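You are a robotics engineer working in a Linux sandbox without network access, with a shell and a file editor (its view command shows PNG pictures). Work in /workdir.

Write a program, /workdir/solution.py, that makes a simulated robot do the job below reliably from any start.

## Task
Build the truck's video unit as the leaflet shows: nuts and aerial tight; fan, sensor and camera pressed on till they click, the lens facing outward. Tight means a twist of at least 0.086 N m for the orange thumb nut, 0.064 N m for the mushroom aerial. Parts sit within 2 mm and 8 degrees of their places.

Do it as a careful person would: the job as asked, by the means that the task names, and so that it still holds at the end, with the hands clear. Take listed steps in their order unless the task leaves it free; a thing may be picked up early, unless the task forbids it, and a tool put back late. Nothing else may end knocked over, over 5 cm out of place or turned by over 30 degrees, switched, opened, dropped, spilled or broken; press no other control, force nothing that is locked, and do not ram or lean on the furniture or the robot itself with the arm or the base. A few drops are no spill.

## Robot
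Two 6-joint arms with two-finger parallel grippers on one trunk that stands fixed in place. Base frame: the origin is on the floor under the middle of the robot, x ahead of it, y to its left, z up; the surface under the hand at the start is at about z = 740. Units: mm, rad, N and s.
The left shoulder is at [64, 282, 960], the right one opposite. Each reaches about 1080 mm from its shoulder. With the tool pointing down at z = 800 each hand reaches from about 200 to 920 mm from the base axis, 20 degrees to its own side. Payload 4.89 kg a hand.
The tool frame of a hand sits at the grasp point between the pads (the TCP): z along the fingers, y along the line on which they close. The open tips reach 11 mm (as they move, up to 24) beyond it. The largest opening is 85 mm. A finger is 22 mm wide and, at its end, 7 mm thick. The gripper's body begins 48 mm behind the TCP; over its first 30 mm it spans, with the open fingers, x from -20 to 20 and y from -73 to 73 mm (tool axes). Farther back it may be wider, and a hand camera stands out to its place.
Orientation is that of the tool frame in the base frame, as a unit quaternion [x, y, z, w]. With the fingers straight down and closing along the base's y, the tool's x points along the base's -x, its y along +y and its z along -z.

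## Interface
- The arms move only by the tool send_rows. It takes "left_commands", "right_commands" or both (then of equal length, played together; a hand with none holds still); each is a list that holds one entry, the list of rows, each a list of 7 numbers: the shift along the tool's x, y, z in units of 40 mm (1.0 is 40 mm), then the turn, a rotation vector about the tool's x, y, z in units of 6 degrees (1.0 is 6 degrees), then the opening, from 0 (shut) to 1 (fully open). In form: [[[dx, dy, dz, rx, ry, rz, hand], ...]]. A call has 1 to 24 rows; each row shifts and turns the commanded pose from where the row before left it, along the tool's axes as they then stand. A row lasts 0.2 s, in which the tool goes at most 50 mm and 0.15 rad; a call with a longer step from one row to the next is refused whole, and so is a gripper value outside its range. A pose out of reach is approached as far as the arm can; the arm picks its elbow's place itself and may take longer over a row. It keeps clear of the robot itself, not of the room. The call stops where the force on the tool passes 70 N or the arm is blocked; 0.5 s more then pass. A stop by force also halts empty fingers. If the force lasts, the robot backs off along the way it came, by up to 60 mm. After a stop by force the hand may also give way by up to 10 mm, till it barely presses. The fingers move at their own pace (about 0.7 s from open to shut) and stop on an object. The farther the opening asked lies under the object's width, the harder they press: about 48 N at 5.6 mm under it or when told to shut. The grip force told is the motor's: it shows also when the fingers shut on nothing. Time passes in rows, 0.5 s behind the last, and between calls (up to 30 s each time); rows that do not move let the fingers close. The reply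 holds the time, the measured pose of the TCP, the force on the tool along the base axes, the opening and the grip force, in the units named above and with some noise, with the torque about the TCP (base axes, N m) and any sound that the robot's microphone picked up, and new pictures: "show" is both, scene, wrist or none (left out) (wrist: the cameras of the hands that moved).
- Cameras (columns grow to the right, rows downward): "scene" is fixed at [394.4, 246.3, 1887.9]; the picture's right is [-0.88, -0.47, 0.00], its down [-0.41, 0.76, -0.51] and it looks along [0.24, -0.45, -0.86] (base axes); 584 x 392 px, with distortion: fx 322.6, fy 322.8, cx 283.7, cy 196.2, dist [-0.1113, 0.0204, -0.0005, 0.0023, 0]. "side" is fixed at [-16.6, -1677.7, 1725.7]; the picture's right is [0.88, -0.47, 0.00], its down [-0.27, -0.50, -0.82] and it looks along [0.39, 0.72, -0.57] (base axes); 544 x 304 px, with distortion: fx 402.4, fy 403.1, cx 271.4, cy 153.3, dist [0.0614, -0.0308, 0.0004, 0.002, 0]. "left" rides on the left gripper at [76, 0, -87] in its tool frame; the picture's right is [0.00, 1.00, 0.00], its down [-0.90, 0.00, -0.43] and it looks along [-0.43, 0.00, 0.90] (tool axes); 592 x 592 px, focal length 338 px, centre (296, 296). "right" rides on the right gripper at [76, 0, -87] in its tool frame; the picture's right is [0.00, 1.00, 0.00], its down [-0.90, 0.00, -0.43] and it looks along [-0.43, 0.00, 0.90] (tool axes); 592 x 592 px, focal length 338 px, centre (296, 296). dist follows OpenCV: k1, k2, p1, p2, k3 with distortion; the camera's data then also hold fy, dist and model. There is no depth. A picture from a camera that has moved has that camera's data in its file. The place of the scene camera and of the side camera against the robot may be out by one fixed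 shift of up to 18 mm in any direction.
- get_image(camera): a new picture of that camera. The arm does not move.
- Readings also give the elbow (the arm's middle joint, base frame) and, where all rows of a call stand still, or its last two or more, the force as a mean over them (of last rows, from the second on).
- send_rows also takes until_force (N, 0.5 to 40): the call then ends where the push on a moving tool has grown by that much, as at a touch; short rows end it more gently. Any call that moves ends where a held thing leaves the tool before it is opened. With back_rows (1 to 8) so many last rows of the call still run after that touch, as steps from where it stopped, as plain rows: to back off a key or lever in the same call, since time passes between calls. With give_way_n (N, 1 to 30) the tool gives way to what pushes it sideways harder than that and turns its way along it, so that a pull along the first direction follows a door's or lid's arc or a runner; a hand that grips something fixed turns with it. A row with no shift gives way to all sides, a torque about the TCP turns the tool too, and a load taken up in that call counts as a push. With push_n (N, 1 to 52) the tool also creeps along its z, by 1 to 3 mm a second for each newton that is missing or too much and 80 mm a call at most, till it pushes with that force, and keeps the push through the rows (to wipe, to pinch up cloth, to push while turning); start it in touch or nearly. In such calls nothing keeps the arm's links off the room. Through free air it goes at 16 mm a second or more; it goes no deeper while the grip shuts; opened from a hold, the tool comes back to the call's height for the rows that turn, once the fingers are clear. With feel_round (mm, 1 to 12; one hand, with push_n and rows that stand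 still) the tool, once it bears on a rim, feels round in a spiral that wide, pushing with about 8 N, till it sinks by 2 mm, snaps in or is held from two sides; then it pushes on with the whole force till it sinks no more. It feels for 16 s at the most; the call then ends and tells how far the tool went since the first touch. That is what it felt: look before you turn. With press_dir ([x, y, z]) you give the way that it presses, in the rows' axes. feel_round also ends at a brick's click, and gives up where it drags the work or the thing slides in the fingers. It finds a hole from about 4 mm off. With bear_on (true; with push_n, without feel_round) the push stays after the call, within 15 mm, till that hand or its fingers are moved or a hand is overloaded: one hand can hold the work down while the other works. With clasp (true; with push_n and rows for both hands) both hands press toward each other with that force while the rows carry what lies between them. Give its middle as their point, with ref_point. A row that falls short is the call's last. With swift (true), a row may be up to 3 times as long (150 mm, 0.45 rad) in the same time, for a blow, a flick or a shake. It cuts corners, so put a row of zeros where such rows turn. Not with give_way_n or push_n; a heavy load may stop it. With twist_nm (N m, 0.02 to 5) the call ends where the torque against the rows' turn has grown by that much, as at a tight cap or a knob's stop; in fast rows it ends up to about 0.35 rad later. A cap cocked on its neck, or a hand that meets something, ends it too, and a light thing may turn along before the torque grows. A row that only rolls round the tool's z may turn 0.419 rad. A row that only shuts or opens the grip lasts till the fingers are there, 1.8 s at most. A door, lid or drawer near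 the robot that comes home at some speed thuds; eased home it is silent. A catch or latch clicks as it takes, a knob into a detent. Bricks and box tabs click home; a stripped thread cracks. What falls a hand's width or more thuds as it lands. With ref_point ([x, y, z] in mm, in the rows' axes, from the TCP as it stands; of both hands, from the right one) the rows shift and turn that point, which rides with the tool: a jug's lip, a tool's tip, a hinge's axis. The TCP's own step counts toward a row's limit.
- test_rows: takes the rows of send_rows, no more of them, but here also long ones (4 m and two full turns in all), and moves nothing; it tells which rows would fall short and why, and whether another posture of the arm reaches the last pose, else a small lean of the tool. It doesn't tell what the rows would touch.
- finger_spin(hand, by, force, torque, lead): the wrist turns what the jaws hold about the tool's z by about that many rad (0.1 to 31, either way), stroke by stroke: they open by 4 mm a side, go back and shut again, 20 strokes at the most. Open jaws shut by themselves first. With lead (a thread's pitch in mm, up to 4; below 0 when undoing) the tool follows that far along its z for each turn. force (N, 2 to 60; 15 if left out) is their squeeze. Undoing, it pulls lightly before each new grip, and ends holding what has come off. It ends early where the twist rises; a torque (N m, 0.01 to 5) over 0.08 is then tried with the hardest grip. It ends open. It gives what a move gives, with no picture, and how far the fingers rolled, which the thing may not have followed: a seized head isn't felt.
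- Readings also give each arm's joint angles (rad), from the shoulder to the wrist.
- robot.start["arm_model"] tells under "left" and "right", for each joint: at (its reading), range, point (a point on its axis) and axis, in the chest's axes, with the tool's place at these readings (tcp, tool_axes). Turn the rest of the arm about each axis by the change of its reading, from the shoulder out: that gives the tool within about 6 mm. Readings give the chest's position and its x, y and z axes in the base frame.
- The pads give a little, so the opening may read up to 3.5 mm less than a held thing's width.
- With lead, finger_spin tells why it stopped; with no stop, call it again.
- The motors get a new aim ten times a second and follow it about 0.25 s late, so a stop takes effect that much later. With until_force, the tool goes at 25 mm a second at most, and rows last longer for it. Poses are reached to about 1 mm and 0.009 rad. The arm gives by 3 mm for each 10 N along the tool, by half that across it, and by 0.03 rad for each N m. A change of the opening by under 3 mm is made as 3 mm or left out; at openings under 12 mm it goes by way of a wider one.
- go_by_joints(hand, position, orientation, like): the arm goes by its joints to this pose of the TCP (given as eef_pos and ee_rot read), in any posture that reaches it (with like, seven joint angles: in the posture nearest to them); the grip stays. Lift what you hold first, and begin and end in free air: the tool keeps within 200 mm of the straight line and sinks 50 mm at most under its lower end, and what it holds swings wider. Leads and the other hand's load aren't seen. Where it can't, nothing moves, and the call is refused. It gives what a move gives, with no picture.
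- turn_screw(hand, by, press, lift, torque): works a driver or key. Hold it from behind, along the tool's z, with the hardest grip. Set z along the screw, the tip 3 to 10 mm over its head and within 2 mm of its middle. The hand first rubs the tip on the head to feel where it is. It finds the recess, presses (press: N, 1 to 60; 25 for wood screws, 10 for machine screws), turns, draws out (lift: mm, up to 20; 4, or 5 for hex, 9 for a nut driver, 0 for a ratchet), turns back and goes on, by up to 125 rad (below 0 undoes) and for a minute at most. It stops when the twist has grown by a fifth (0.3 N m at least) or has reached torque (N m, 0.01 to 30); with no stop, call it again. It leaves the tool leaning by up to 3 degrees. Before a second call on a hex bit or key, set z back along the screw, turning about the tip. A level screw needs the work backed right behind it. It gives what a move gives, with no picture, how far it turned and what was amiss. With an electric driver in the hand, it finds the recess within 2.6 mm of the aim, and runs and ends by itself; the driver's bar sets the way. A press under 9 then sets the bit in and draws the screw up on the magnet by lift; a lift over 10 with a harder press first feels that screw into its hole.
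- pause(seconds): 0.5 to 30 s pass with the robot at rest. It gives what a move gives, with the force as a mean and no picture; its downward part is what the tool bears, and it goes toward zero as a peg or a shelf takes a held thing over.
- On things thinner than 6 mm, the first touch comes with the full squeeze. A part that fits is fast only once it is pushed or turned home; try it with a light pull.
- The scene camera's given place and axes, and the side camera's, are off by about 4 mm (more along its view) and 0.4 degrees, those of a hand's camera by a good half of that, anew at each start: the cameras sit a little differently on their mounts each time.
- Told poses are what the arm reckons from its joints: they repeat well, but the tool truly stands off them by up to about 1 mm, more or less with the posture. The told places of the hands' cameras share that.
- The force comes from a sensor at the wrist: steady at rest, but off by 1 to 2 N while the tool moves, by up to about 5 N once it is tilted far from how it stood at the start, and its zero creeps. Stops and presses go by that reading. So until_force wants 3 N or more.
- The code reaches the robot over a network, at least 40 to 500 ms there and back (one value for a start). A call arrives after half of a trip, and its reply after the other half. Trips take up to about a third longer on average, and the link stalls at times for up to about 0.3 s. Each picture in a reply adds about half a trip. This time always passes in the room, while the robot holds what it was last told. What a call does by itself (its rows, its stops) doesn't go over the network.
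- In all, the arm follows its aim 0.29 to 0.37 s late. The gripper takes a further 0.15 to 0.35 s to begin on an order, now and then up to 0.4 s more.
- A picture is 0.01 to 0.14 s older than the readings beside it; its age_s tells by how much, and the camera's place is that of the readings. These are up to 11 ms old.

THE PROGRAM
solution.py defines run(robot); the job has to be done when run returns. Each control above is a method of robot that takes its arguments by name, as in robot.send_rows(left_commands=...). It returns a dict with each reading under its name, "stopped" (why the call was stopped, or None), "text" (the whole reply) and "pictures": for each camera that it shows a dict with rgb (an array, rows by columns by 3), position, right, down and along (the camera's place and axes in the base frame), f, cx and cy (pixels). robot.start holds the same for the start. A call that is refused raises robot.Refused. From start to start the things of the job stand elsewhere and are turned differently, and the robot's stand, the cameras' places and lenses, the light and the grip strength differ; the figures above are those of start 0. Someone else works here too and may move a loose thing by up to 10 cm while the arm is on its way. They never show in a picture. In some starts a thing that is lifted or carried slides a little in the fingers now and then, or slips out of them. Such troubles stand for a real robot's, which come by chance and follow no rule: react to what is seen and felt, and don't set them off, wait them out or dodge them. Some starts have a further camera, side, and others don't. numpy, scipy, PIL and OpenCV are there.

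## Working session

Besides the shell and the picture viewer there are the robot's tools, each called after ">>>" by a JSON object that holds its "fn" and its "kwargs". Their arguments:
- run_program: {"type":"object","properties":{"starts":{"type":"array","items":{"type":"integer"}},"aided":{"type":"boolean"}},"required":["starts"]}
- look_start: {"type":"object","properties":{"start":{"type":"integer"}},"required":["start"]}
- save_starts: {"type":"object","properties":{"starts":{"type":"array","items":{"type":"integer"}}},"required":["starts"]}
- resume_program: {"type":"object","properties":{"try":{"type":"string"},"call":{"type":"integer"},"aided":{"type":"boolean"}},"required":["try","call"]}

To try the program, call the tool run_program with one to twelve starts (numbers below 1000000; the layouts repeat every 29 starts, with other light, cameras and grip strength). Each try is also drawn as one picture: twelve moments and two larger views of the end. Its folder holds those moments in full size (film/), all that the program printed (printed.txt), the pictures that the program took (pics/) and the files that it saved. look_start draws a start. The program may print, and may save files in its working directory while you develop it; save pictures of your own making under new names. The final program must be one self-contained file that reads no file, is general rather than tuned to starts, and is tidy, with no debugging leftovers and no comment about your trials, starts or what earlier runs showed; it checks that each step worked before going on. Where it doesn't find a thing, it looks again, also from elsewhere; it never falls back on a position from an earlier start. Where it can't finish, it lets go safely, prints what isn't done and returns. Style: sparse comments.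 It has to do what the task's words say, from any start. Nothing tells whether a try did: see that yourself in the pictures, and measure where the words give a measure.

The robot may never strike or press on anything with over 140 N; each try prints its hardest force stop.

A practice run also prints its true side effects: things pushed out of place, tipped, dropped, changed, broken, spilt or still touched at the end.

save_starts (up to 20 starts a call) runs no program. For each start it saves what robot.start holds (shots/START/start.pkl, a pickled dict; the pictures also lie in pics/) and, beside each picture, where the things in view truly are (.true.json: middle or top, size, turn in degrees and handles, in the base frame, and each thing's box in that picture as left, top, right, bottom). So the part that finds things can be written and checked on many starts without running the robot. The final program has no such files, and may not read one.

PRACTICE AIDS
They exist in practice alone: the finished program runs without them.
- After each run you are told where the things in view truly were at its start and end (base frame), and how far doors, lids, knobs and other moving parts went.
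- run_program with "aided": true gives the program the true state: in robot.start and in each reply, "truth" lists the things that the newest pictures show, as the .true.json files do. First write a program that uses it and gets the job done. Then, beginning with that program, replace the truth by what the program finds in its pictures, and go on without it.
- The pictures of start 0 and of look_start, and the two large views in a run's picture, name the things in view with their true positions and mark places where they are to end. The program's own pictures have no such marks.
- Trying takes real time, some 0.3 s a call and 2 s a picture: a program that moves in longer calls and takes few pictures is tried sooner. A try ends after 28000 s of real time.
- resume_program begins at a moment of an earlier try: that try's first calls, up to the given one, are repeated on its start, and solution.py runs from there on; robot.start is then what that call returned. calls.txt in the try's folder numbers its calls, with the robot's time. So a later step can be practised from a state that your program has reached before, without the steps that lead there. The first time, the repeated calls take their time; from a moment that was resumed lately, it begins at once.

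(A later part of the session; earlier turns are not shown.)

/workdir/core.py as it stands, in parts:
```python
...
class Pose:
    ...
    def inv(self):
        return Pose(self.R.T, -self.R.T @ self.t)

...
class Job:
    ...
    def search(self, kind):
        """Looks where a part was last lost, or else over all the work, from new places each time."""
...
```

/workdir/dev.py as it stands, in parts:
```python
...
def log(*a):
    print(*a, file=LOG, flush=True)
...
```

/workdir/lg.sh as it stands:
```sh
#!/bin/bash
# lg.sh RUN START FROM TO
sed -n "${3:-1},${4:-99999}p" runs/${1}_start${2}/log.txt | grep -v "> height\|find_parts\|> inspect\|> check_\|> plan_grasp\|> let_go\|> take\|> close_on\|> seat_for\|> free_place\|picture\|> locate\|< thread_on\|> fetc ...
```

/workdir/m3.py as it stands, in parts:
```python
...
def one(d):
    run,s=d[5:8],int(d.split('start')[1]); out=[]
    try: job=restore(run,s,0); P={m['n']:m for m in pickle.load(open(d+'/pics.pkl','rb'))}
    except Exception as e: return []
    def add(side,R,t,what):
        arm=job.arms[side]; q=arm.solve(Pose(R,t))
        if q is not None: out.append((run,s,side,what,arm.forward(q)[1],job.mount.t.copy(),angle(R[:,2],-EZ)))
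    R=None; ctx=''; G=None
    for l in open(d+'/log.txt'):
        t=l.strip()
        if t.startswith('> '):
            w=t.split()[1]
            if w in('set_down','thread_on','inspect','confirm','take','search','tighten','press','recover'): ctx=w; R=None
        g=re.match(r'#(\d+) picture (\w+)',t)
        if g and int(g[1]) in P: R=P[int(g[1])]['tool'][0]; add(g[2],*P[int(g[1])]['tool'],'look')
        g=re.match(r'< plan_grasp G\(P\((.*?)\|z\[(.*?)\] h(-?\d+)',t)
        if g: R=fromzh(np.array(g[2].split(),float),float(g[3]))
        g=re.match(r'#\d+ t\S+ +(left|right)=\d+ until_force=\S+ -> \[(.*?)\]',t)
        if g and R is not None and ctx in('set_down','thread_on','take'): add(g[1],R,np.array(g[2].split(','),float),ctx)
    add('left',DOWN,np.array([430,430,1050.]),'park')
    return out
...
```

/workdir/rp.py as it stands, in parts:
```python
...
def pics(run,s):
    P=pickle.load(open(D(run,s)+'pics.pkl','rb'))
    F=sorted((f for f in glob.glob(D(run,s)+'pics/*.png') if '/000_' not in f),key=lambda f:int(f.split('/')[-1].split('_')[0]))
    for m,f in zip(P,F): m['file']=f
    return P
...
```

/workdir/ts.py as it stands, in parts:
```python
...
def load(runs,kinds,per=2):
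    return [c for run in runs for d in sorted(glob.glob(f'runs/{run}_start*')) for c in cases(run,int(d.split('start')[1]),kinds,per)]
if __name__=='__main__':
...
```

```bash
cd /workdir && W=200 ./lg.sh 036 169 684 945; grep -n "< locate\|< plan_grasp" runs/036_start169/log.txt | tail -18 | cut -c1-220
```

```text
DROP standoff [-29. 29. 0.]
!!! TROUBLE dropped standoff
> recover []
#371 t635.7 right=1 -> [794.7, 83.4, 830.7] F[-0.1, -1.1, 0.2] w16.9 
CHECKPOINT call 371 step 6 t636 cpu 15
> install []
> search [standoff]
#372 t638.1 right=3 -> [783.9, 39.0, 889.3] F[-0.3, -0.8, -0.1] w84.8 
#375 t641.9 right=2 -> [804.0, 88.0, 889.8] F[-0.4, -0.6, 0.1] w84.8 
> note 
< note [<purple board 661.0 19.2 752.1 ax[-0. -0. 1.] s0.43 low746.1>, <standoff 826.5 97.9 751.2 ax[-0.95 0.3 0. ] s0.35 low746.1>]
#378 t646.8 right=5 -> [700.2, -73.8, 844.9] F[0.0, -0.6, -0.2] w84.8 
#381 t650.8 right=2 -> [632.3, -44.1, 843.7] F[-0.1, -0.9, -0.1] w84.8 
> note 
< note [<purple board 660.8 20.0 752.1 ax[0. 0. 1.] s0.33 low746.1>, <standoff 633.2 -71.2 747.1 ax[-0. -0. 1.] s0.24 low740.1>]
< inspect [<standoff 633.2 -71.2 747.1 ax[-0. -0. 1.] s0.24 low740.1>]
< locate <standoff 633.2 -71.2 747.1 ax[-0. -0. 1.] s0.24 low740.1> truth [633.0, -71.0, 747.0] tilt 0 yaw -168.0
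< plan_grasp G(P(633.2 -71.2 766.9|z[ 0. 0. -1.] h-177) w10 cost0.0 risk0.0)
#384 t655.7 right=1 -> [632.8, -71.4, 829.4] F[-0.2, -0.5, 0.3] w16.4 
#385 t657.2 right=2 -> [632.7, -71.5, 781.7] F[-0.3, -0.5, 0.3] w16.4 
#386 t658.6 right=1 -> [632.7, -71.4, 782.5] F[-0.1, -0.6, 0.0] w16.4 
#387 t660.9 right=6 until_force=4 -> [633.0, -71.5, 765.9] F[-0.3, -0.9, 0.1] w16.4 
#388 t662.9 right=1 -> [633.0, -71.5, 766.0] F[-0.3, -0.7, 0.4] w9.9 
< close_on <standoff -0.2 0.0 18.9 ax[-0. -0. -1.] s0.00 low11.8>
> thread_on [Step('standoff', 20, 20, 12, 12, 37, 40)]
< seat_for [P(20.0 20.0 12.0|z[0. 0. 1.] h70), 0]
#389 t664.8 right=3 -> [632.7, -71.4, 831.0] F[0.0, -1.0, -0.5] w9.9 
#390 t666.9 right=5 -> [804.0, 40.8, 830.9] F[-0.4, -0.7, 0.0] w9.9 
< check_hold <standoff -0.7 0.0 18.9 ax[-0. 0. -1.] s0.31 low11.9>
< check_mount P(765.5 54.8 751.1|z[0. 0. 1.] h-90) yaw -89.79 True
#393 t670.6 right=1 -> [783.9, 34.7, 830.5] F[0.0, -0.8, 0.2] w9.9 
#394 t672.0 right=1 -> [784.1, 34.6, 822.8] F[0.0, -0.7, 0.2] w9.9 
#395 t673.3 right=1 -> [784.6, 35.6, 823.9] F[0.0, -0.7, -0.1] w9.9 
#396 t674.7 right=1 -> [784.6, 35.6, 824.8] F[-0.5, -0.7, -0.1] w9.9 
#397 t676.0 right=1 -> [784.6, 35.6, 824.8] F[-0.2, -0.8, 0.1] w9.9 
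#398 t677.4 right=1 -> [785.4, 34.9, 825.2] F[0.0, -0.8, -0.3] w9.9 
#399 t678.6 right=1 -> [784.1, 34.6, 824.6] F[-0.2, -1.1, 0.0] w9.9 
#401 t682.5 right=6 until_force=8 -> [784.4, 35.0, 812.6] F[-0.3, -1.2, 0.1] w9.9 
< height 35.59
#402 t685.0 right=7 until_force=8 -> [784.7, 34.5, 788.7] F[-0.2, -1.4, 2.0] w9.9 
< height 11.69
< height 11.69
< height 11.69
< height 11.69
#403 t686.8 right=1 -> [784.3, 34.6, 787.6] F[-0.1, -0.5, 0.2] w16.9 
> confirm [Step('standoff', 20, 20, 12, 12, 37, 40), P(20.0 20.0 12.0|z[0. 0. 1.] h70)]
#404 t688.3 right=2 -> [784.4, 34.7, 828.6] F[-0.2, -1.2, -0.7] w16.9 
#405 t690.6 right=3 -> [797.8, 34.8, 830.9] F[-0.7, -1.1, 0.0] w85.3 
< check_mount P(764.8 54.8 751.1|z[0. 0. 1.] h-90) yaw -90.03 True
> sits [standoff, P(784.8 34.8 763.1|z[0. 0. 1.] h-20)]
< sits True
CHECKPOINT call 407 step 7 t692 cpu 17
> install []
#408 t694.6 right=2 -> [798.0, 35.0, 897.2] F[-0.2, -0.8, -0.5] w85.3 
#409 t699.5 right=14 -> [431.7, -421.0, 1048.9] F[0.1, -0.7, -0.4] w85.3 
#410 t703.5 left=14 -> [896.0, 97.0, 847.7] F[-0.1, -0.9, 1.0] w85.3 
#413 t707.3 left=2 -> [828.1, 68.7, 847.3] F[-0.1, -0.8, 0.4] w85.3 
> note 
< note [<standoff 827.1 97.4 751.4 ax[ 0.95 -0.3 -0. ] s0.46 low746.3>, <standoff 810.8 163.5 750.0 ax[ 0.95 -0.03 0.32] s0.19 low743.0>]
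< inspect [<standoff 827.1 97.4 751.4 ax[ 0.95 -0.3 -0. ] s0.46 low746.3>, <standoff 810.8 163.5 750.0 ax[ 0.95 -0.03 0.32] s0.19 low743.0>]
< locate <standoff 827.1 97.4 751.4 ax[ 0.95 -0.3 -0. ] s0.46 low746.3> truth [826.0, 98.0, 751.0] tilt 90 yaw 73.0
< plan_grasp G(P(829.2 97.3 772.2|z[-0.01 -0.03 -1. ] h163) w10 cost0.5 risk0.0)
#416 t712.3 left=3 -> [831.4, 97.5, 834.1] F[0.2, -0.7, 0.5] w16.9 
#417 t713.8 left=2 -> [831.2, 97.7, 787.4] F[-0.2, -1.0, 0.2] w16.9 
#418 t715.2 left=1 -> [830.5, 98.5, 786.4] F[-0.1, -0.9, 0.2] w16.9 
#419 t716.6 left=1 -> [829.7, 97.4, 786.6] F[0.2, -1.3, 0.3] w16.9 
#420 t718.7 left=5 until_force=4 -> [829.3, 97.6, 772.0] F[-0.1, -1.1, 0.7] w16.9 
#421 t720.7 left=1 -> [829.3, 97.5, 772.2] F[-0.4, -1.2, 1.1] w9.9 
< close_on <standoff 2.0 -0.0 20.9 ax[-1. 0. -0.] s0.00 low15.8>
> slant []
< free_place P(847.7 125.2 751.4|z[-0.87 0.5 -0. ] h61)
> set_down [P(847.7 125.2 751.4|z[-0.87 0.5 -0. ] h61)]
#422 t722.4 left=3 -> [829.3, 96.9, 834.9] F[-0.1, -0.9, 0.0] w9.9 
#423 t724.0 left=2 -> [845.5, 127.4, 835.3] F[0.1, -1.2, 0.2] w9.9 
< check_hold <standoff 1.6 0.2 20.9 ax[1. 0. 0.] s0.39 low15.8>
#426 t727.9 left=2 -> [844.7, 127.3, 787.4] F[-1.2, -2.0, 5.3] w9.9 
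#427 t729.4 left=7 until_force=3 -> [844.7, 127.0, 787.4] F[-0.5, -1.5, 1.8] w9.9 stopped in row 2: TOUCH
#428 t731.2 left=1 -> [845.3, 127.9, 787.6] F[-0.3, -1.1, 0.2] w16.9 
< set_down <standoff 843.4 128.1 751.4 ax[-0.87 0.5 0. ] s1.00 low746.3>
#429 t732.5 left=1 -> [845.4, 127.8, 790.6] F[-0.3, -0.6, 0.1] w16.9 
#430 t734.6 left=5 -> [836.0, 133.3, 777.6] F[1.0, 0.1, 0.3] w17.2 
#431 t736.0 left=1 -> [836.0, 132.0, 775.2] F[1.3, 0.0, -0.7] w16.9 
#432 t737.4 left=1 until_force=4 -> [836.0, 132.0, 772.4] F[1.2, 0.5, -1.0] w16.9 
#433 t739.3 left=1 -> [836.0, 132.0, 772.4] F[1.3, 0.1, -0.6] w15.6 
!!! TROUBLE the fingers did not get the standoff
> recover []
#434 t741.0 left=1 -> [836.0, 132.0, 772.4] F[1.0, 0.1, -1.0] w22.4 
#435 t742.9 left=4 -> [836.0, 132.1, 833.0] F[1.3, 0.2, -1.4] w22.4 
CHECKPOINT call 435 step 7 t743 cpu 17
> install []
> search [standoff]
#436 t745.9 left=9 -> [840.6, 79.6, 891.5] F[0.3, -0.6, -0.6] w85.3 
#439 t749.9 left=3 -> [895.1, 170.0, 890.7] F[0.1, -0.7, 0.2] w85.3 
> note 
< note [<standoff 854.1 106.2 751.4 ax[ 0.82 -0.58 0. ] s0.41 low746.3>, <standoff 810.1 159.4 751.4 ax[ 1. 0.08 -0. ] s0.27 low746.3>]
#442 t755.7 left=11 -> [854.6, 38.8, 846.1] F[-0.2, -0.4, 0.0] w85.3 
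#445 t759.6 left=2 -> [824.7, 107.6, 846.2] F[0.0, -1.3, 0.6] w85.3 
> note 
< note [<standoff 853.9 106.1 751.4 ax[-0.82 0.57 0. ] s0.41 low746.3>, <standoff 810.5 159.2 755.3 ax[ 0.97 0.08 -0.24] s0.36 low748.8>]
< inspect [<standoff 853.9 106.1 751.4 ax[-0.82 0.57 0. ] s0.41 low746.3>, <standoff 810.5 159.2 755.3 ax[ 0.97 0.08 -0.24] s0.36 low748.8>]
< locate <standoff 853.9 106.1 751.4 ax[-0.82 0.57 0. ] s0.41 low746.3> truth [853.0, 107.0, 751.0] tilt 90 yaw 55.0
< plan_grasp G(P(852.0 107.0 772.0|z[ 0.01 0.01 -1. ] h145) w10 cost0.6 risk0.0)
#448 t764.8 left=7 -> [852.2, 107.5, 831.9] F[-0.3, -1.1, 0.0] w17.2 
#449 t766.3 left=2 -> [852.2, 107.5, 785.9] F[0.2, -0.5, 0.6] w17.2 
#450 t767.7 left=1 -> [852.3, 107.5, 785.6] F[0.0, -0.2, 0.5] w17.2 
#451 t769.1 left=1 -> [851.7, 106.9, 785.7] F[0.2, -0.6, 0.4] w17.2 
#452 t770.6 left=5 until_force=4 -> [851.8, 106.8, 785.2] F[-0.1, -0.8, 0.8] w17.2 stopped in row 3: TOUCH
!!! TROUBLE the fingers met something over the standoff
> recover []
#453 t772.4 left=3 -> [851.9, 107.1, 832.2] F[0.4, -0.8, -0.1] w17.2 
CHECKPOINT call 453 step 7 t772 cpu 18
> install []
> search [standoff]
#454 t774.5 left=5 -> [841.5, 62.6, 890.7] F[-0.3, -1.0, 0.5] w85.3 
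#457 t778.6 left=3 -> [894.3, 152.3, 891.0] F[0.3, -1.0, -0.1] w85.3 
> note 
< note [<standoff 854.1 106.2 751.3 ax[-0.81 0.58 -0. ] s0.38 low746.3>, <standoff 810.3 159.9 751.4 ax[ 1. 0.07 -0. ] s0.29 low746.3>]
#460 t782.5 left=2 -> [877.7, 159.7, 846.0] F[-0.4, -0.8, 1.0] w85.3 
#463 t786.3 left=2 -> [809.4, 130.2, 845.9] F[0.1, -0.9, 0.3] w85.3 
> note 
< note [<standoff 854.1 106.1 751.4 ax[-0.81 0.59 0. ] s0.42 low746.3>, <standoff 809.8 159.8 757.3 ax[1. 0.05 0.06] s0.27 low751.9>]
< inspect [<standoff 854.1 106.1 751.4 ax[-0.81 0.59 0. ] s0.42 low746.3>, <standoff 809.8 159.8 757.3 ax[1. 0.05 0.06] s0.27 low751.9>]
< locate <standoff 809.8 159.8 757.3 ax[1. 0.05 0.06] s0.27 low751.9> truth [853.0, 107.0, 751.0] tilt 90 yaw 55.0
< plan_grasp G(P(811.9 158.6 774.9|z[-0. 0.07 -1. ] h-177) w10 cost0.6 risk0.0)
#466 t791.3 left=1 -> [811.5, 157.4, 834.7] F[0.5, -1.0, 0.3] w17.2 
#467 t792.7 left=1 -> [811.7, 156.8, 793.6] F[-0.3, -0.4, -0.4] w17.2 
#468 t795.1 left=7 until_force=4 -> [811.8, 157.8, 780.8] F[-0.2, -1.4, 1.1] w17.2 stopped in row 7: TOUCH
!!! TROUBLE the fingers met something over the standoff
> recover []
#469 t796.9 left=3 -> [812.0, 158.0, 835.4] F[-0.1, -1.1, 0.4] w17.2 
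CHECKPOINT call 469 step 7 t797 cpu 19
> install []
> search [standoff]
#470 t799.2 left=2 -> [802.2, 114.4, 891.1] F[0.0, -0.8, 0.0] w85.3 
#473 t803.3 left=3 -> [882.1, 205.3, 890.5] F[0.1, -1.0, -0.1] w85.3 
> note 
< note [<standoff 854.0 106.1 751.4 ax[ 0.82 -0.57 -0. ] s0.37 low746.3>, <standoff 689.8 16.4 744.5 ax[0.17 0.43 0.89] s0.28 low735.9>, <standoff 810.5 159.1 756.1 ax[ 1. 0.07 -0. ] s0.23 low751.1>]
#476 t808.3 left=6 -> [758.8, 16.0, 846.3] F[-0.2, -0.8, -0.2] w85.3 
#479 t812.2 left=2 -> [690.2, -13.8, 846.2] F[0.3, -0.7, 0.2] w85.3 
> note 
< note [<purple board 662.4 19.0 752.3 ax[0. 0. 1.] s0.52 low746.3>]
< inspect []
> search [standoff]
#482 t816.4 left=2 -> [680.6, -28.9, 891.5] F[-0.1, -0.6, -0.3] w85.3 
#485 t820.5 left=3 -> [760.5, 61.4, 891.5] F[0.0, -1.1, -0.5] w85.3 
> note 
< note [<purple board 662.3 19.0 752.3 ax[0. 0. 1.] s0.44 low746.3>, <standoff 856.0 106.5 748.5 ax[-0.43 0.73 -0.52] s0.42 low740.6>, <standoff 809.9 159.9 752.5 ax[ 0. 0.86 -0.51] s0.22 low744.6>]
#488 t826.5 left=11 -> [856.7, 38.8, 845.6] F[0.1, 0.1, 0.0] w85.3 
#491 t830.4 left=2 -> [826.8, 106.9, 845.5] F[0.2, -0.7, 0.5] w85.3 
> note 
< note [<standoff 853.9 106.2 751.3 ax[-0.81 0.59 -0. ] s0.38 low746.3>, <standoff 810.8 159.2 754.6 ax[ 0.97 0.07 -0.23] s0.34 low748.2>]
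< inspect [<standoff 853.9 106.2 751.3 ax[-0.81 0.59 -0. ] s0.38 low746.3>, <standoff 810.8 159.2 754.6 ax[ 0.97 0.07 -0.23] s0.34 low748.2>]
< locate <standoff 853.9 106.2 751.3 ax[-0.81 0.59 -0. ] s0.38 low746.3> truth [853.0, 107.0, 751.0] tilt 90 yaw 55.0
< plan_grasp G(P(849.0 111.3 772.6|z[-0.04 -0.05 -1. ] h144) w10 cost7.4 risk0.0)
#494 t835.6 left=7 -> [850.6, 111.9, 833.8] F[-0.4, -0.8, -0.2] w16.4 
#495 t837.1 left=2 -> [850.0, 112.2, 786.2] F[-0.5, -0.5, 1.5] w16.4 
#496 t838.7 left=5 until_force=4 -> [850.0, 112.1, 786.2] F[0.0, -1.0, 1.0] w16.4 stopped in row 3: TOUCH
!!! TROUBLE the fingers met something over the standoff
> recover []
#497 t840.5 left=3 -> [850.2, 112.3, 833.7] F[0.0, -0.6, 0.1] w16.4 
CHECKPOINT call 497 step 7 t840 cpu 20
> install []
> search [standoff]
#498 t842.6 left=5 -> [839.3, 66.5, 890.8] F[-0.4, -0.5, -0.2] w85.3 
#501 t846.6 left=3 -> [895.6, 157.0, 891.3] F[-0.5, -0.9, 0.6] w85.3 
> note 
< note [<standoff 854.0 106.3 751.4 ax[ 0.82 -0.58 0. ] s0.41 low746.3>, <standoff 810.7 159.9 751.4 ax[ 1. 0.06 -0. ] s0.31 low746.3>]
#504 t851.4 left=6 -> [859.6, 111.8, 846.0] F[-0.1, -0.6, 0.5] w85.3 
#507 t855.4 left=2 -> [789.8, 138.8, 846.3] F[0.5, -1.1, 0.3] w85.3 
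> note 
< note [<standoff 854.1 106.0 751.4 ax[ 0.82 -0.57 -0. ] s0.40 low746.3>, <standoff 810.3 159.7 757.5 ax[ 1. 0.05 -0.03] s0.24 low752.2>]
< inspect [<standoff 854.1 106.0 751.4 ax[ 0.82 -0.57 -0. ] s0.40 low746.3>, <standoff 810.3 159.7 757.5 ax[ 1. 0.05 -0.03] s0.24 low752.2>]
< locate <standoff 810.3 159.7 757.5 ax[ 1. 0.05 -0.03] s0.24 low752.2> truth [853.0, 107.0, 751.0] tilt 90 yaw 55.0
< plan_grasp G(P(812.1 162.3 774.9|z[ 0.01 -0.15 -0.99] h-177) w10 cost4.7 risk0.0)
#510 t860.7 left=7 -> [812.8, 164.8, 838.0] F[-0.5, -0.4, 0.1] w17.2 
#511 t862.0 left=1 -> [812.3, 164.9, 793.7] F[-0.3, -0.7, 0.7] w17.2 
#512 t864.3 left=7 until_force=4 -> [812.6, 163.6, 783.6] F[-0.6, 0.5, 1.2] w17.2 stopped in row 6: TOUCH
!!! TROUBLE the fingers met something over the standoff
> recover []
#513 t866.1 left=3 -> [812.6, 164.0, 838.6] F[-0.1, -0.5, -0.6] w17.2 
CHECKPOINT call 513 step 7 t866 cpu 21
> install []
825:  < locate <standoff 853.9 106.1 751.4 ax[-0.82  0.57  0.  ] s0.41 low746.3> truth [853.0, 107.0, 751.0] tilt 90 yaw 55.0
828:   < plan_grasp G(P(852.0 107.0 772.0|z[ 0.01  0.01 -1.  ] h145) w10 cost0.6 risk0.0)
857:  < locate <standoff 809.8 159.8 757.3 ax[1.   0.05 0.06] s0.27 low751.9> truth [853.0, 107.0, 751.0] tilt 90 yaw 55.0
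860:   < plan_grasp G(P(811.9 158.6 774.9|z[-0.    0.07 -1.  ] h-177) w10 cost0.6 risk0.0)
902:  < locate <standoff 853.9 106.2 751.3 ax[-0.81  0.59 -0.  ] s0.38 low746.3> truth [853.0, 107.0, 751.0] tilt 90 yaw 55.0
905:   < plan_grasp G(P(849.0 111.3 772.6|z[-0.04 -0.05 -1.  ] h144) w10 cost7.4 risk0.0)
932:  < locate <standoff 810.3 159.7 757.5 ax[ 1.    0.05 -0.03] s0.24 low752.2> truth [853.0, 107.0, 751.0] tilt 90 yaw 55.0
935:   < plan_grasp G(P(812.1 162.3 774.9|z[ 0.01 -0.15 -0.99] h-177) w10 cost4.7 risk0.0)
977:  < locate <standoff 854.1 106.1 751.4 ax[-0.81  0.58  0.  ] s0.41 low746.3> truth [853.0, 107.0, 751.0] tilt 90 yaw 55.0
980:   < plan_grasp G(P(847.9 109.3 772.5|z[ 0.03  0.04 -1.  ] h144) w10 cost11.3 risk0.0)
1007:  < locate <standoff 810.5 159.5 751.4 ax[1.   0.04 0.  ] s0.28 low746.3> truth [853.0, 107.0, 751.0] tilt 90 yaw 55.0
1010:   < plan_grasp G(P(812.4 160.7 772.5|z[ 0.   -0.05 -1.  ] h-178) w10 cost8.2 risk0.0)
1067:  < locate <standoff 854.2 106.4 751.3 ax[ 0.81 -0.58  0.  ] s0.39 low746.3> truth [853.0, 107.0, 751.0] tilt 90 yaw 55.0
1070:   < plan_grasp G(P(854.2 106.4 771.7|z[ 0. -0. -1.] h-126) w14 cost11.5 risk0.0)
1116:  < locate <standoff 810.6 159.9 751.4 ax[ 1.    0.07 -0.  ] s0.30 low746.3> truth [853.0, 107.0, 751.0] tilt 90 yaw 55.0
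1119:   < plan_grasp G(P(810.6 159.9 771.7|z[-0. -0. -1.] h94) w14 cost11.9 risk0.0)
1150:  < locate <standoff 795.3 205.5 751.4 ax[ 1.   -0.02  0.  ] s0.26 low746.3> truth [853.0, 107.0, 751.0] tilt 90 yaw 55.0
1153:   < plan_grasp G(P(797.3 204.5 772.5|z[ 0.    0.05 -1.  ] h179) w10 cost0.3 risk0.0)
```

```bash
cd /workdir && cat > m10.py <<'EOF'
from rp import *
import sys
run=sys.argv[1]
for d in sorted(glob.glob(f'runs/{run}_start*')):
    s=int(d.split('start')[1]); L=[l.strip() for l in open(d+'/log.txt')]; M=None; P={m['n']:m for m in pickle.load(open(d+'/pics.pkl','rb'))}
    line=''; on=False; G=None
    for i,t in enumerate(L):
        g=re.match(r'#(\d+) picture',t)
        if g and int(g[1]) in P and P[int(g[1])]['mount']: m=P[int(g[1])]; M=Pose(*m['mount']); n=int(g[1])
        g=re.match(r'< locate <(standoff|grommet) (\S+) (\S+) (\S+) ax\[(.*?)\] s(\S+) ',t)
        if g:
            p=M.inv()(np.array(g.group(2,3,4),float)); on=abs(p[:2]).max()<34
            line='%d #%d %s seen%s ax%s s%s'%(s,n,g[1][:2],p.round().astype(int),(M.R.T@np.array(g[5].split(),float)).round(1),g[6]); G=None
            h=re.search(r'truth \[(.*?)\] tilt (\d+)',t)
            if h: line+=' true%s t%s'%(M.inv()(np.array(h[1].split(','),float)).round().astype(int),h[2])
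        g=re.match(r'< plan_grasp G\(P\((.*?)\|z\[(.*?)\] h(-?\d+)\) w(\S+) cost(\S+)',t)
        if g and on:
            G=np.array(g[1].split(),float); line+=' | G%s z%s h%d w%.0f c%s'%(M.inv()(G).round().astype(int),(M.R.T@np.array(g[2].split(),float)).round(1),(int(g[3])+90+180)%360-180,float(g[4]),g[5])
        g=re.match(r'#\d+ t\S+ .*?-> \[(.*?)\] F\[(.*?)\]',t)
        if g: last=np.array(g[1].split(','),float); F=g[2]
        if on and (t.startswith('!!!') or t.startswith('< close_on')):
            print(re.sub(' +',' ',line),'=>','OK' if 'close_on' in t else t[16:30]+(' up%.0f'%(last[2]-G[2]) if G is not None else '')); on=False
EOF
python m10.py 036 | grep " st " | cut -c1-210
```

```text
165 #382 st seen[-32 -25 7] ax[ 0. -0. 1.] s0.30 true[-32 -27 7] t0 | G[-40 -28 27] z[-0. 0. -1.] h-162 w10 c13.1 => OK
165 #565 st seen[ 1 -9 29] ax[-0. -0. 1.] s0.36 true[ 1 -11 30] t0 | G[ 1 -9 49] z[ 0. 0. -1.] h-3 w10 c1.6 => OK
166 #543 st seen[-3 18 16] ax[-0. 1. 0.1] s0.42 true[-3 18 17] t90 => e is no way to
166 #592 st seen[-2 18 17] ax[0. 1. 0.1] s0.39 true[-3 19 17] t90 => e is no way to
166 #607 st seen[-3 20 14] ax[-0.1 -1. 0. ] s0.33 true[-3 19 18] t90 => e is no way to
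166 #654 st seen[-3 20 13] ax[-0. -1. 0.] s0.31 true[-3 19 18] t90 => e is no way to
166 #762 st seen[-3 19 15] ax[0. 1. 0.1] s0.40 true[-3 19 17] t90 => e is no way to
166 #793 st seen[-3 19 16] ax[0. 1. 0.1] s0.40 true[-3 19 17] t90 => e is no way to
167 #609 st seen[23 13 19] ax[-0. 0. 1.] s0.28 true[23 13 19] t0 => e is no way to
167 #644 st seen[23 1 18] ax[-0. 0. 1.] s0.38 true[23 1 19] t0 | G[33 -5 37] z[-0. 0. -1.] h-30 w10 c87.9 => fingers met so up13
167 #660 st seen[23 13 18] ax[ 0. -0. 1.] s0.32 true[23 13 19] t0 => e is no way to
168 #541 st seen[ -5 -25 18] ax[-0. -0. 1.] s0.35 true[ -6 -25 19] t0 | G[ -5 -28 40] z[ 0.2 -0.2 -1. ] h-64 w10 c20.0 => OK
170 #648 st seen[-34 -7 5] ax[-0.7 -0.7 -0. ] s0.26 true[-33 -7 5] t90 | G[-42 -7 27] z[ 0. -0. -1.] h-180 w17 c31.5 => OK
172 #491 st seen[ 24 -30 7] ax[ 0. -0. 1.] s0.41 true[ 24 -31 7] t0 | G[ 27 -38 27] z[-0. 0. -1.] h-70 w10 c17.0 => OK
172 #519 st seen[-5 16 18] ax[-0. -0.1 1. ] s0.41 true[-5 14 19] t0 => e is no way to
172 #532 st seen[-5 16 19] ax[-0. -0.1 1. ] s0.44 true[-5 14 19] t0 => e is no way to
172 #597 st seen[-5 16 19] ax[ 0. -0.1 1. ] s0.45 true[-5 14 19] t0 => e is no way to
172 #610 st seen[-5 16 17] ax[-0.1 -0. 1. ] s0.43 true[-5 14 19] t0 => e is no way to
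172 #699 st seen[-5 16 19] ax[-0. -0.1 1. ] s0.44 true[-5 14 19] t0 => e is no way to
173 #807 st seen[ 4 -17 19] ax[-1. 0.2 0.1] s0.40 true[ 4 -16 17] t90 => e is no way to
174 #304 st seen[ 7 32 2] ax[0. 0. 1.] s0.23 true[ 8 31 7] t0 | G[ 7 40 27] z[-0. -0. -1.] h-88 w10 c30.0 => OK
```

```bash
cd /workdir && n=$(grep -n "fell short" runs/036_start170/log.txt | head -1 | cut -d: -f1); W=210 ./lg.sh 036 170 $((n-28)) $((n+22)); grep -n "fell short" runs/036_start170/log.txt
```

```text
#220 t304.9 left=2 -> [873.2, 68.9, 871.5] F[0.4, 0.4, -0.1] w85.1 
#223 t307.7 left=2 -> [804.7, 39.2, 870.6] F[0.7, 0.7, -0.3] w85.1 
> note 
< note [<grommet 805.3 68.9 751.6 ax[1. 0.03 0. ] s0.45 low745.8>, <grommet 804.4 27.8 751.6 ax[-0.98 0.22 -0. ] s0.43 low745.8>, <standoff 875.9 56.6 752.8 ax[-0. -0. 1.] s0.45 low745.8>, <standoff 878.7 20.4 
< inspect [<grommet 805.3 68.9 751.6 ax[1. 0.03 0. ] s0.45 low745.8>, <grommet 804.4 27.8 751.6 ax[-0.98 0.22 -0. ] s0.43 low745.8>]
< locate <grommet 805.3 68.9 751.6 ax[1. 0.03 0. ] s0.45 low745.8> truth [804.0, 68.0, 752.0] tilt 90 yaw -89.0
< plan_grasp G(P(811.4 65.9 773.3|z[-0. 0.15 -0.99] h-178) w11.5 cost7.8 risk0.0)
#226 t311.8 left=2 -> [811.9, 63.8, 838.1] F[0.1, -0.4, 0.0] w18.4 
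#227 t313.1 left=2 -> [811.9, 63.8, 789.4] F[-0.1, -0.9, -0.2] w18.4 
#228 t315.1 left=6 until_force=4 -> [812.7, 65.9, 773.2] F[0.2, 0.0, 0.2] w18.4 
#229 t316.7 left=1 -> [812.7, 65.9, 773.3] F[0.1, 0.0, 0.5] w11.3 
< close_on <grommet 7.4 -0.0 21.9 ax[-1. 0. 0.] s0.00 low16.2>
> slant []
< free_place P(816.6 175.6 751.6|z[-1. -0. 0.] h18)
> set_down [P(816.6 175.6 751.6|z[-1. -0. 0.] h18)]
#230 t318.2 left=3 -> [812.1, 65.5, 838.3] F[0.5, -0.2, -0.4] w11.3 
#231 t319.7 left=3 -> [819.3, 176.0, 835.1] F[0.4, -0.1, -0.3] w11.3 
< check_hold <grommet 7.2 0.7 22.0 ax[ 1. 0. -0.] s0.52 low16.2>
#234 t322.5 left=2 -> [820.7, 175.6, 801.2] F[-4.1, 3.1, 29.5] w11.3 
!!! TROUBLE the left arm fell short
> recover []
#235 t324.0 left=3 -> [819.6, 175.0, 834.5] F[0.7, 0.4, -1.0] w11.3 
CHECKPOINT call 235 step 2 t324 cpu 10
> install []
> thread_on [Step('grommet', -20, 20, 0, 0, 30.299999999999997, 33.3)]
> put_aside []
< free_place P(815.8 172.6 751.6|z[-0.87 0.5 0. ] h-120)
> set_down [P(815.8 172.6 751.6|z[-0.87 0.5 0. ] h-120)]
#236 t325.7 left=4 -> [818.0, 170.6, 835.3] F[0.3, 0.2, -0.1] w11.3 
< check_hold <grommet 7.4 1.4 22.0 ax[ 1. -0. -0.] s0.59 low16.3>
#239 t328.7 left=2 -> [818.5, 170.6, 801.0] F[-5.1, 2.4, 30.3] w11.3 
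!!! TROUBLE the left arm fell short
> recover []
#240 t330.2 left=3 -> [817.6, 169.9, 834.5] F[0.6, 0.4, -0.3] w11.3 
CHECKPOINT call 240 step 2 t330 cpu 10
> install []
> thread_on [Step('grommet', -20, 20, 0, 0, 30.299999999999997, 33.3)]
387:!!! TROUBLE the left arm fell short
403:!!! TROUBLE the left arm fell short
419:!!! TROUBLE the left arm fell short
```

```bash
cd /workdir && for s in 167 171 174; do echo == $s; grep -n -E "DROP|GAVE|TROUBLE|CHECKP|< locate|< sits False" runs/036_start$s/log.txt | grep -v "dropped" | cut -c1-150 | awk '/step [5-9]/{f=1} f' | grep -v CHECKP | head -40; done
```

```text
== 167
534:  < locate <standoff 482.4 175.4 748.2 ax[-0. -0.  1.] s0.34 low741.2> truth [483.0, 174.0, 747.0] tilt 0 yaw 58.0
552:DROP standoff [24.  2.  0.]
575:  < locate <standoff 657.3 -60.4 754.2 ax[ 0. -0.  1.] s0.45 low747.2> truth [658.0, -61.0, 753.0] tilt 0 yaw -167.0
632:  < locate <standoff 626.1 -41.3 754.2 ax[-0. -0.  1.] s0.44 low747.2> truth [627.0, -42.0, 753.0] tilt 0 yaw 74.0
642:!!! TROUBLE the fingers did not get the standoff
665:  < locate <standoff 585.3 -45.1 754.2 ax[-0. -0.  1.] s0.48 low747.2> truth [586.0, -46.0, 753.0] tilt 0 yaw -122.0
683:DROP standoff [22. 18. 57.]
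745:  < locate <standoff 657.2 -105.8 753.5 ax[-0. -0.  1.] s0.44 low746.5> truth [656.0, -106.0, 753.0] tilt 0 yaw 75.0
807:  < locate <standoff 547.9 -110.2 751.5 ax[ 0.1  1.  -0. ] s0.29 low746.5> truth [615.0, 32.0, 770.0] tilt 0 yaw 62.0
815:!!! TROUBLE the fingers met something over the standoff
837:  < locate <standoff 547.5 -109.8 751.5 ax[ 0.07  1.   -0.  ] s0.26 low746.5> truth [615.0, 32.0, 770.0] tilt 0 yaw 62.0
846:!!! TROUBLE the fingers met something over the standoff
870:  < locate <standoff 546.2 -108.7 752.2 ax[0.07 1.   0.  ] s0.27 low747.2> truth [615.0, 32.0, 770.0] tilt 0 yaw 62.0
880:!!! TROUBLE the fingers met something over the standoff
927:  < locate <standoff 545.8 -108.8 752.2 ax[0.05 1.   0.  ] s0.22 low747.2> truth [615.0, 32.0, 770.0] tilt 0 yaw 62.0
937:!!! TROUBLE the fingers met something over the standoff
1013:  < locate <standoff 546.9 -109.6 751.5 ax[0.05 1.   0.  ] s0.23 low746.5> truth [615.0, 32.0, 770.0] tilt 0 yaw 62.0
1021:!!! TROUBLE the fingers met something over the standoff
1070:  < locate <standoff 628.3 31.8 770.2 ax[0.02 0.05 1.  ] s0.28 low763.0> truth [628.0, 32.0, 770.0] tilt 0 yaw 120.0
1073:!!! TROUBLE there is no way to take the standoff
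1096:!!! TROUBLE the fingers met something over the standoff
1135:  < locate <standoff 616.1 31.9 769.6 ax[0.   0.02 1.  ] s0.38 low762.4> truth [616.0, 32.0, 770.0] tilt 0 yaw 62.0
1143:!!! TROUBLE the fingers met something over the standoff
1167:  < locate <standoff 628.7 32.1 769.6 ax[-0.02 -0.01  1.  ] s0.32 low762.5> truth [628.0, 32.0, 770.0] tilt 0 yaw 120.0
1170:!!! TROUBLE there is no way to take the standoff
1171:GAVE UP standoff
== 171
616:  < locate <standoff 592.3 121.5 753.1 ax[ 0. -0.  1.] s0.28 low746.1> truth [591.0, 121.0, 753.0] tilt 0 yaw 138.0
632:DROP standoff [-11.  24.   0.]
655:  < locate <standoff 721.8 66.9 753.1 ax[-0.  0.  1.] s0.43 low746.1> truth [720.0, 66.0, 753.0] tilt 180 yaw -77.0
716:  < locate <standoff 618.0 -186.4 752.9 ax[0. 0. 1.] s0.36 low745.9> truth [618.0, -186.0, 753.0] tilt 0 yaw -172.0
733:DROP standoff [ 16. -31.   0.]
756:  < locate <standoff 615.2 38.7 752.9 ax[-0. -0.  1.] s0.40 low745.9> truth [616.0, 39.0, 753.0] tilt 180 yaw -45.0
818:  < locate <standoff 798.0 -177.3 746.9 ax[-0. -0.  1.] s0.28 low739.9> truth [798.0, -177.0, 747.0] tilt 0 yaw -154.0
836:DROP standoff [51. 26.  0.]
861:  < locate <standoff 691.3 3.3 757.9 ax[ 0. -0.  1.] s0.24 low750.9> truth [692.0, 4.0, 758.0] tilt 0 yaw -168.0
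921:  < locate <standoff 639.6 -110.0 757.6 ax[0.97 0.24 0.06] s0.29 low752.2> truth [686.0, 35.0, 770.0] tilt 180 yaw -101.0
930:!!! TROUBLE the fingers met something over the standoff
971:  < locate <standoff 573.9 319.5 745.2 ax[-0.07  1.    0.  ] s0.26 low740.2> truth [573.0, 319.0, 745.0] tilt 90 yaw -176.0
1014:DROP standoff [ 19. -16.  53.]
1039:  < locate <standoff 639.5 -109.7 750.9 ax[0.97 0.25 0.  ] s0.26 low745.9> truth [662.0, 33.0, 768.0] tilt 90 yaw -82.0
1049:!!! TROUBLE the fingers met something over the standoff
1073:  < locate <standoff 641.2 -109.2 757.5 ax[ 0.97  0.26 -0.02] s0.29 low752.4> truth [662.0, 33.0, 768.0] tilt 90 yaw -82.0
1107:  < locate <standoff 739.6 55.6 756.1 ax[ 1.   -0.    0.04] s0.25 low750.9> truth [686.0, 35.0, 770.0] tilt 180 yaw -101.0
1115:!!! TROUBLE the fingers met something over the standoff
1137:  < locate <standoff 739.6 56.0 751.2 ax[-1.    0.04 -0.  ] s0.21 low746.2> truth [685.0, 74.0, 770.0] tilt 0 yaw -168.0
1145:!!! TROUBLE the fingers met something over the standoff
1201:  < locate <standoff 740.1 56.6 751.2 ax[ 1.   -0.01  0.  ] s0.19 low746.2> truth [685.0, 74.0, 770.0] tilt 0 yaw -168.0
1209:!!! TROUBLE the fingers met something over the standoff
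1246:  < locate <standoff 739.9 55.4 751.2 ax[ 1. -0. -0.] s0.20 low746.2> truth [686.0, 35.0, 770.0] tilt 180 yaw -101.0
1280:  < locate <standoff 739.9 169.2 751.2 ax[ 1.    0.01 -0.  ] s0.23 low746.2> truth [685.0, 74.0, 770.0] tilt 0 yaw -168.0
1288:!!! TROUBLE the fingers met something over the standoff
1310:  < locate <standoff 739.7 169.1 751.2 ax[ 1. -0. -0.] s0.22 low746.2> truth [685.0, 74.0, 770.0] tilt 0 yaw -168.0
1318:!!! TROUBLE the fingers met something over the standoff
1340:  < locate <standoff 739.9 169.3 751.2 ax[ 1. -0. -0.] s0.21 low746.2> truth [685.0, 74.0, 770.0] tilt 0 yaw -168.0
1348:!!! TROUBLE the fingers met something over the standoff
1349:GAVE UP standoff
== 174
528:  < locate <standoff 740.0 160.7 753.3 ax[-0. -0.  1.] s0.28 low746.3> truth [739.0, 161.0, 753.0] tilt 0 yaw -113.0
546:DROP standoff [ 8. 32.  0.]
569:  < locate <standoff 748.6 47.9 753.3 ax[-0. -0.  1.] s0.23 low746.3> truth [747.0, 47.0, 758.0] tilt 0 yaw -119.0
602:  < locate <standoff 788.9 100.3 753.3 ax[-0. -0.  1.] s0.34 low746.3> truth [788.0, 100.0, 753.0] tilt 0 yaw -120.0
660:  < locate <standoff 618.3 -99.1 753.3 ax[-0. -0.  1.] s0.34 low746.3> truth [617.0, -99.0, 753.0] tilt 0 yaw 111.0
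677:DROP standoff [21. 18. 53.]
703:  < locate <standoff 755.3 -183.8 752.9 ax[-0.  0.  1.] s0.26 low745.9> truth [756.0, -184.0, 753.0] tilt 0 yaw -20.0
765:  < locate <standoff 581.2 -36.9 746.9 ax[-0.  0.  1.] s0.16 low739.9> truth [582.0, -37.0, 747.0] tilt 0 yaw 39.0
784:DROP standoff [-17.  19.  47.]
809:  < locate <standoff 709.8 16.7 744.3 ax[0.56 0.82 0.11] s0.22 low738.5> truth [710.0, 16.0, 756.0] tilt 90 yaw 144.0
812:!!! TROUBLE there is no way to take the standoff
834:  < locate <standoff 879.4 9.7 752.8 ax[ 0.98 -0.11 -0.13] s0.19 low746.9> truth [735.0, 36.0, 770.0] tilt 0 yaw 8.0
845:!!! TROUBLE the fingers met something over the standoff
869:  < locate <standoff 709.9 16.9 750.7 ax[0.58 0.81 0.07] s0.22 low745.2> truth [710.0, 16.0, 756.0] tilt 90 yaw 144.0
872:!!! TROUBLE there is no way to take the standoff
894:  < locate <standoff 878.0 9.6 744.9 ax[ 1.   -0.05  0.  ] s0.17 low739.9> truth [735.0, 36.0, 770.0] tilt 0 yaw 8.0
902:!!! TROUBLE the fingers met something over the standoff
945:  < locate <standoff 710.7 15.8 756.3 ax[0.58 0.81 0.  ] s0.26 low751.4> truth [710.0, 16.0, 756.0] tilt 90 yaw 144.0
979:  < locate <standoff 639.9 72.6 751.4 ax[0.01 1.   0.  ] s0.34 low746.4> truth [639.0, 73.0, 751.0] tilt 90 yaw 179.0
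1058:  < locate <standoff 879.4 9.7 751.6 ax[ 0.96 -0.12 -0.24] s0.20 low745.0> truth [735.0, 36.0, 770.0] tilt 0 yaw 8.0
1069:!!! TROUBLE the fingers met something over the standoff
1106:  < locate <standoff 879.4 10.0 750.1 ax[-0.98  0.14  0.17] s0.19 low744.0> truth [735.0, 36.0, 770.0] tilt 0 yaw 8.0
1114:!!! TROUBLE the fingers met something over the standoff
1151:  < locate <standoff 876.4 10.0 752.7 ax[ 0.92 -0.07  0.38] s0.21 low745.4> truth [735.0, 36.0, 770.0] tilt 0 yaw 8.0
1162:!!! TROUBLE the fingers did not get the standoff
1185:  < locate <standoff 892.0 5.0 752.5 ax[-0.78  0.55 -0.29] s0.25 low745.7> truth [735.0, 36.0, 770.0] tilt 0 yaw 8.0
1194:!!! TROUBLE the fingers met something over the standoff
1217:  < locate <standoff 892.3 4.7 751.8 ax[ 0.8  -0.53  0.28] s0.27 low745.0> truth [735.0, 36.0, 770.0] tilt 0 yaw 8.0
1226:!!! TROUBLE the fingers met something over the standoff
1268:  < locate <standoff 892.5 4.5 752.7 ax[-0.77  0.57 -0.27] s0.24 low746.0> truth [735.0, 36.0, 770.0] tilt 0 yaw 8.0
1279:!!! TROUBLE the fingers met something over the standoff
1320:  < locate <standoff 895.1 4.8 749.9 ax[ 0.79 -0.53  0.31] s0.21 low743.0> truth [735.0, 36.0, 770.0] tilt 0 yaw 8.0
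1328:!!! TROUBLE the fingers met something over the standoff
1380:  < locate <standoff 894.9 4.5 749.9 ax[ 0.75 -0.5   0.43] s0.32 low742.4> truth [735.0, 36.0, 770.0] tilt 0 yaw 8.0
1391:!!! TROUBLE the fingers met something over the standoff
1430:  < locate <standoff 892.4 4.8 753.1 ax[-0.78  0.55 -0.29] s0.24 low746.3> truth [735.0, 36.0, 770.0] tilt 0 yaw 8.0
1445:!!! TROUBLE the fingers did not get the standoff
1446:GAVE UP standoff
```

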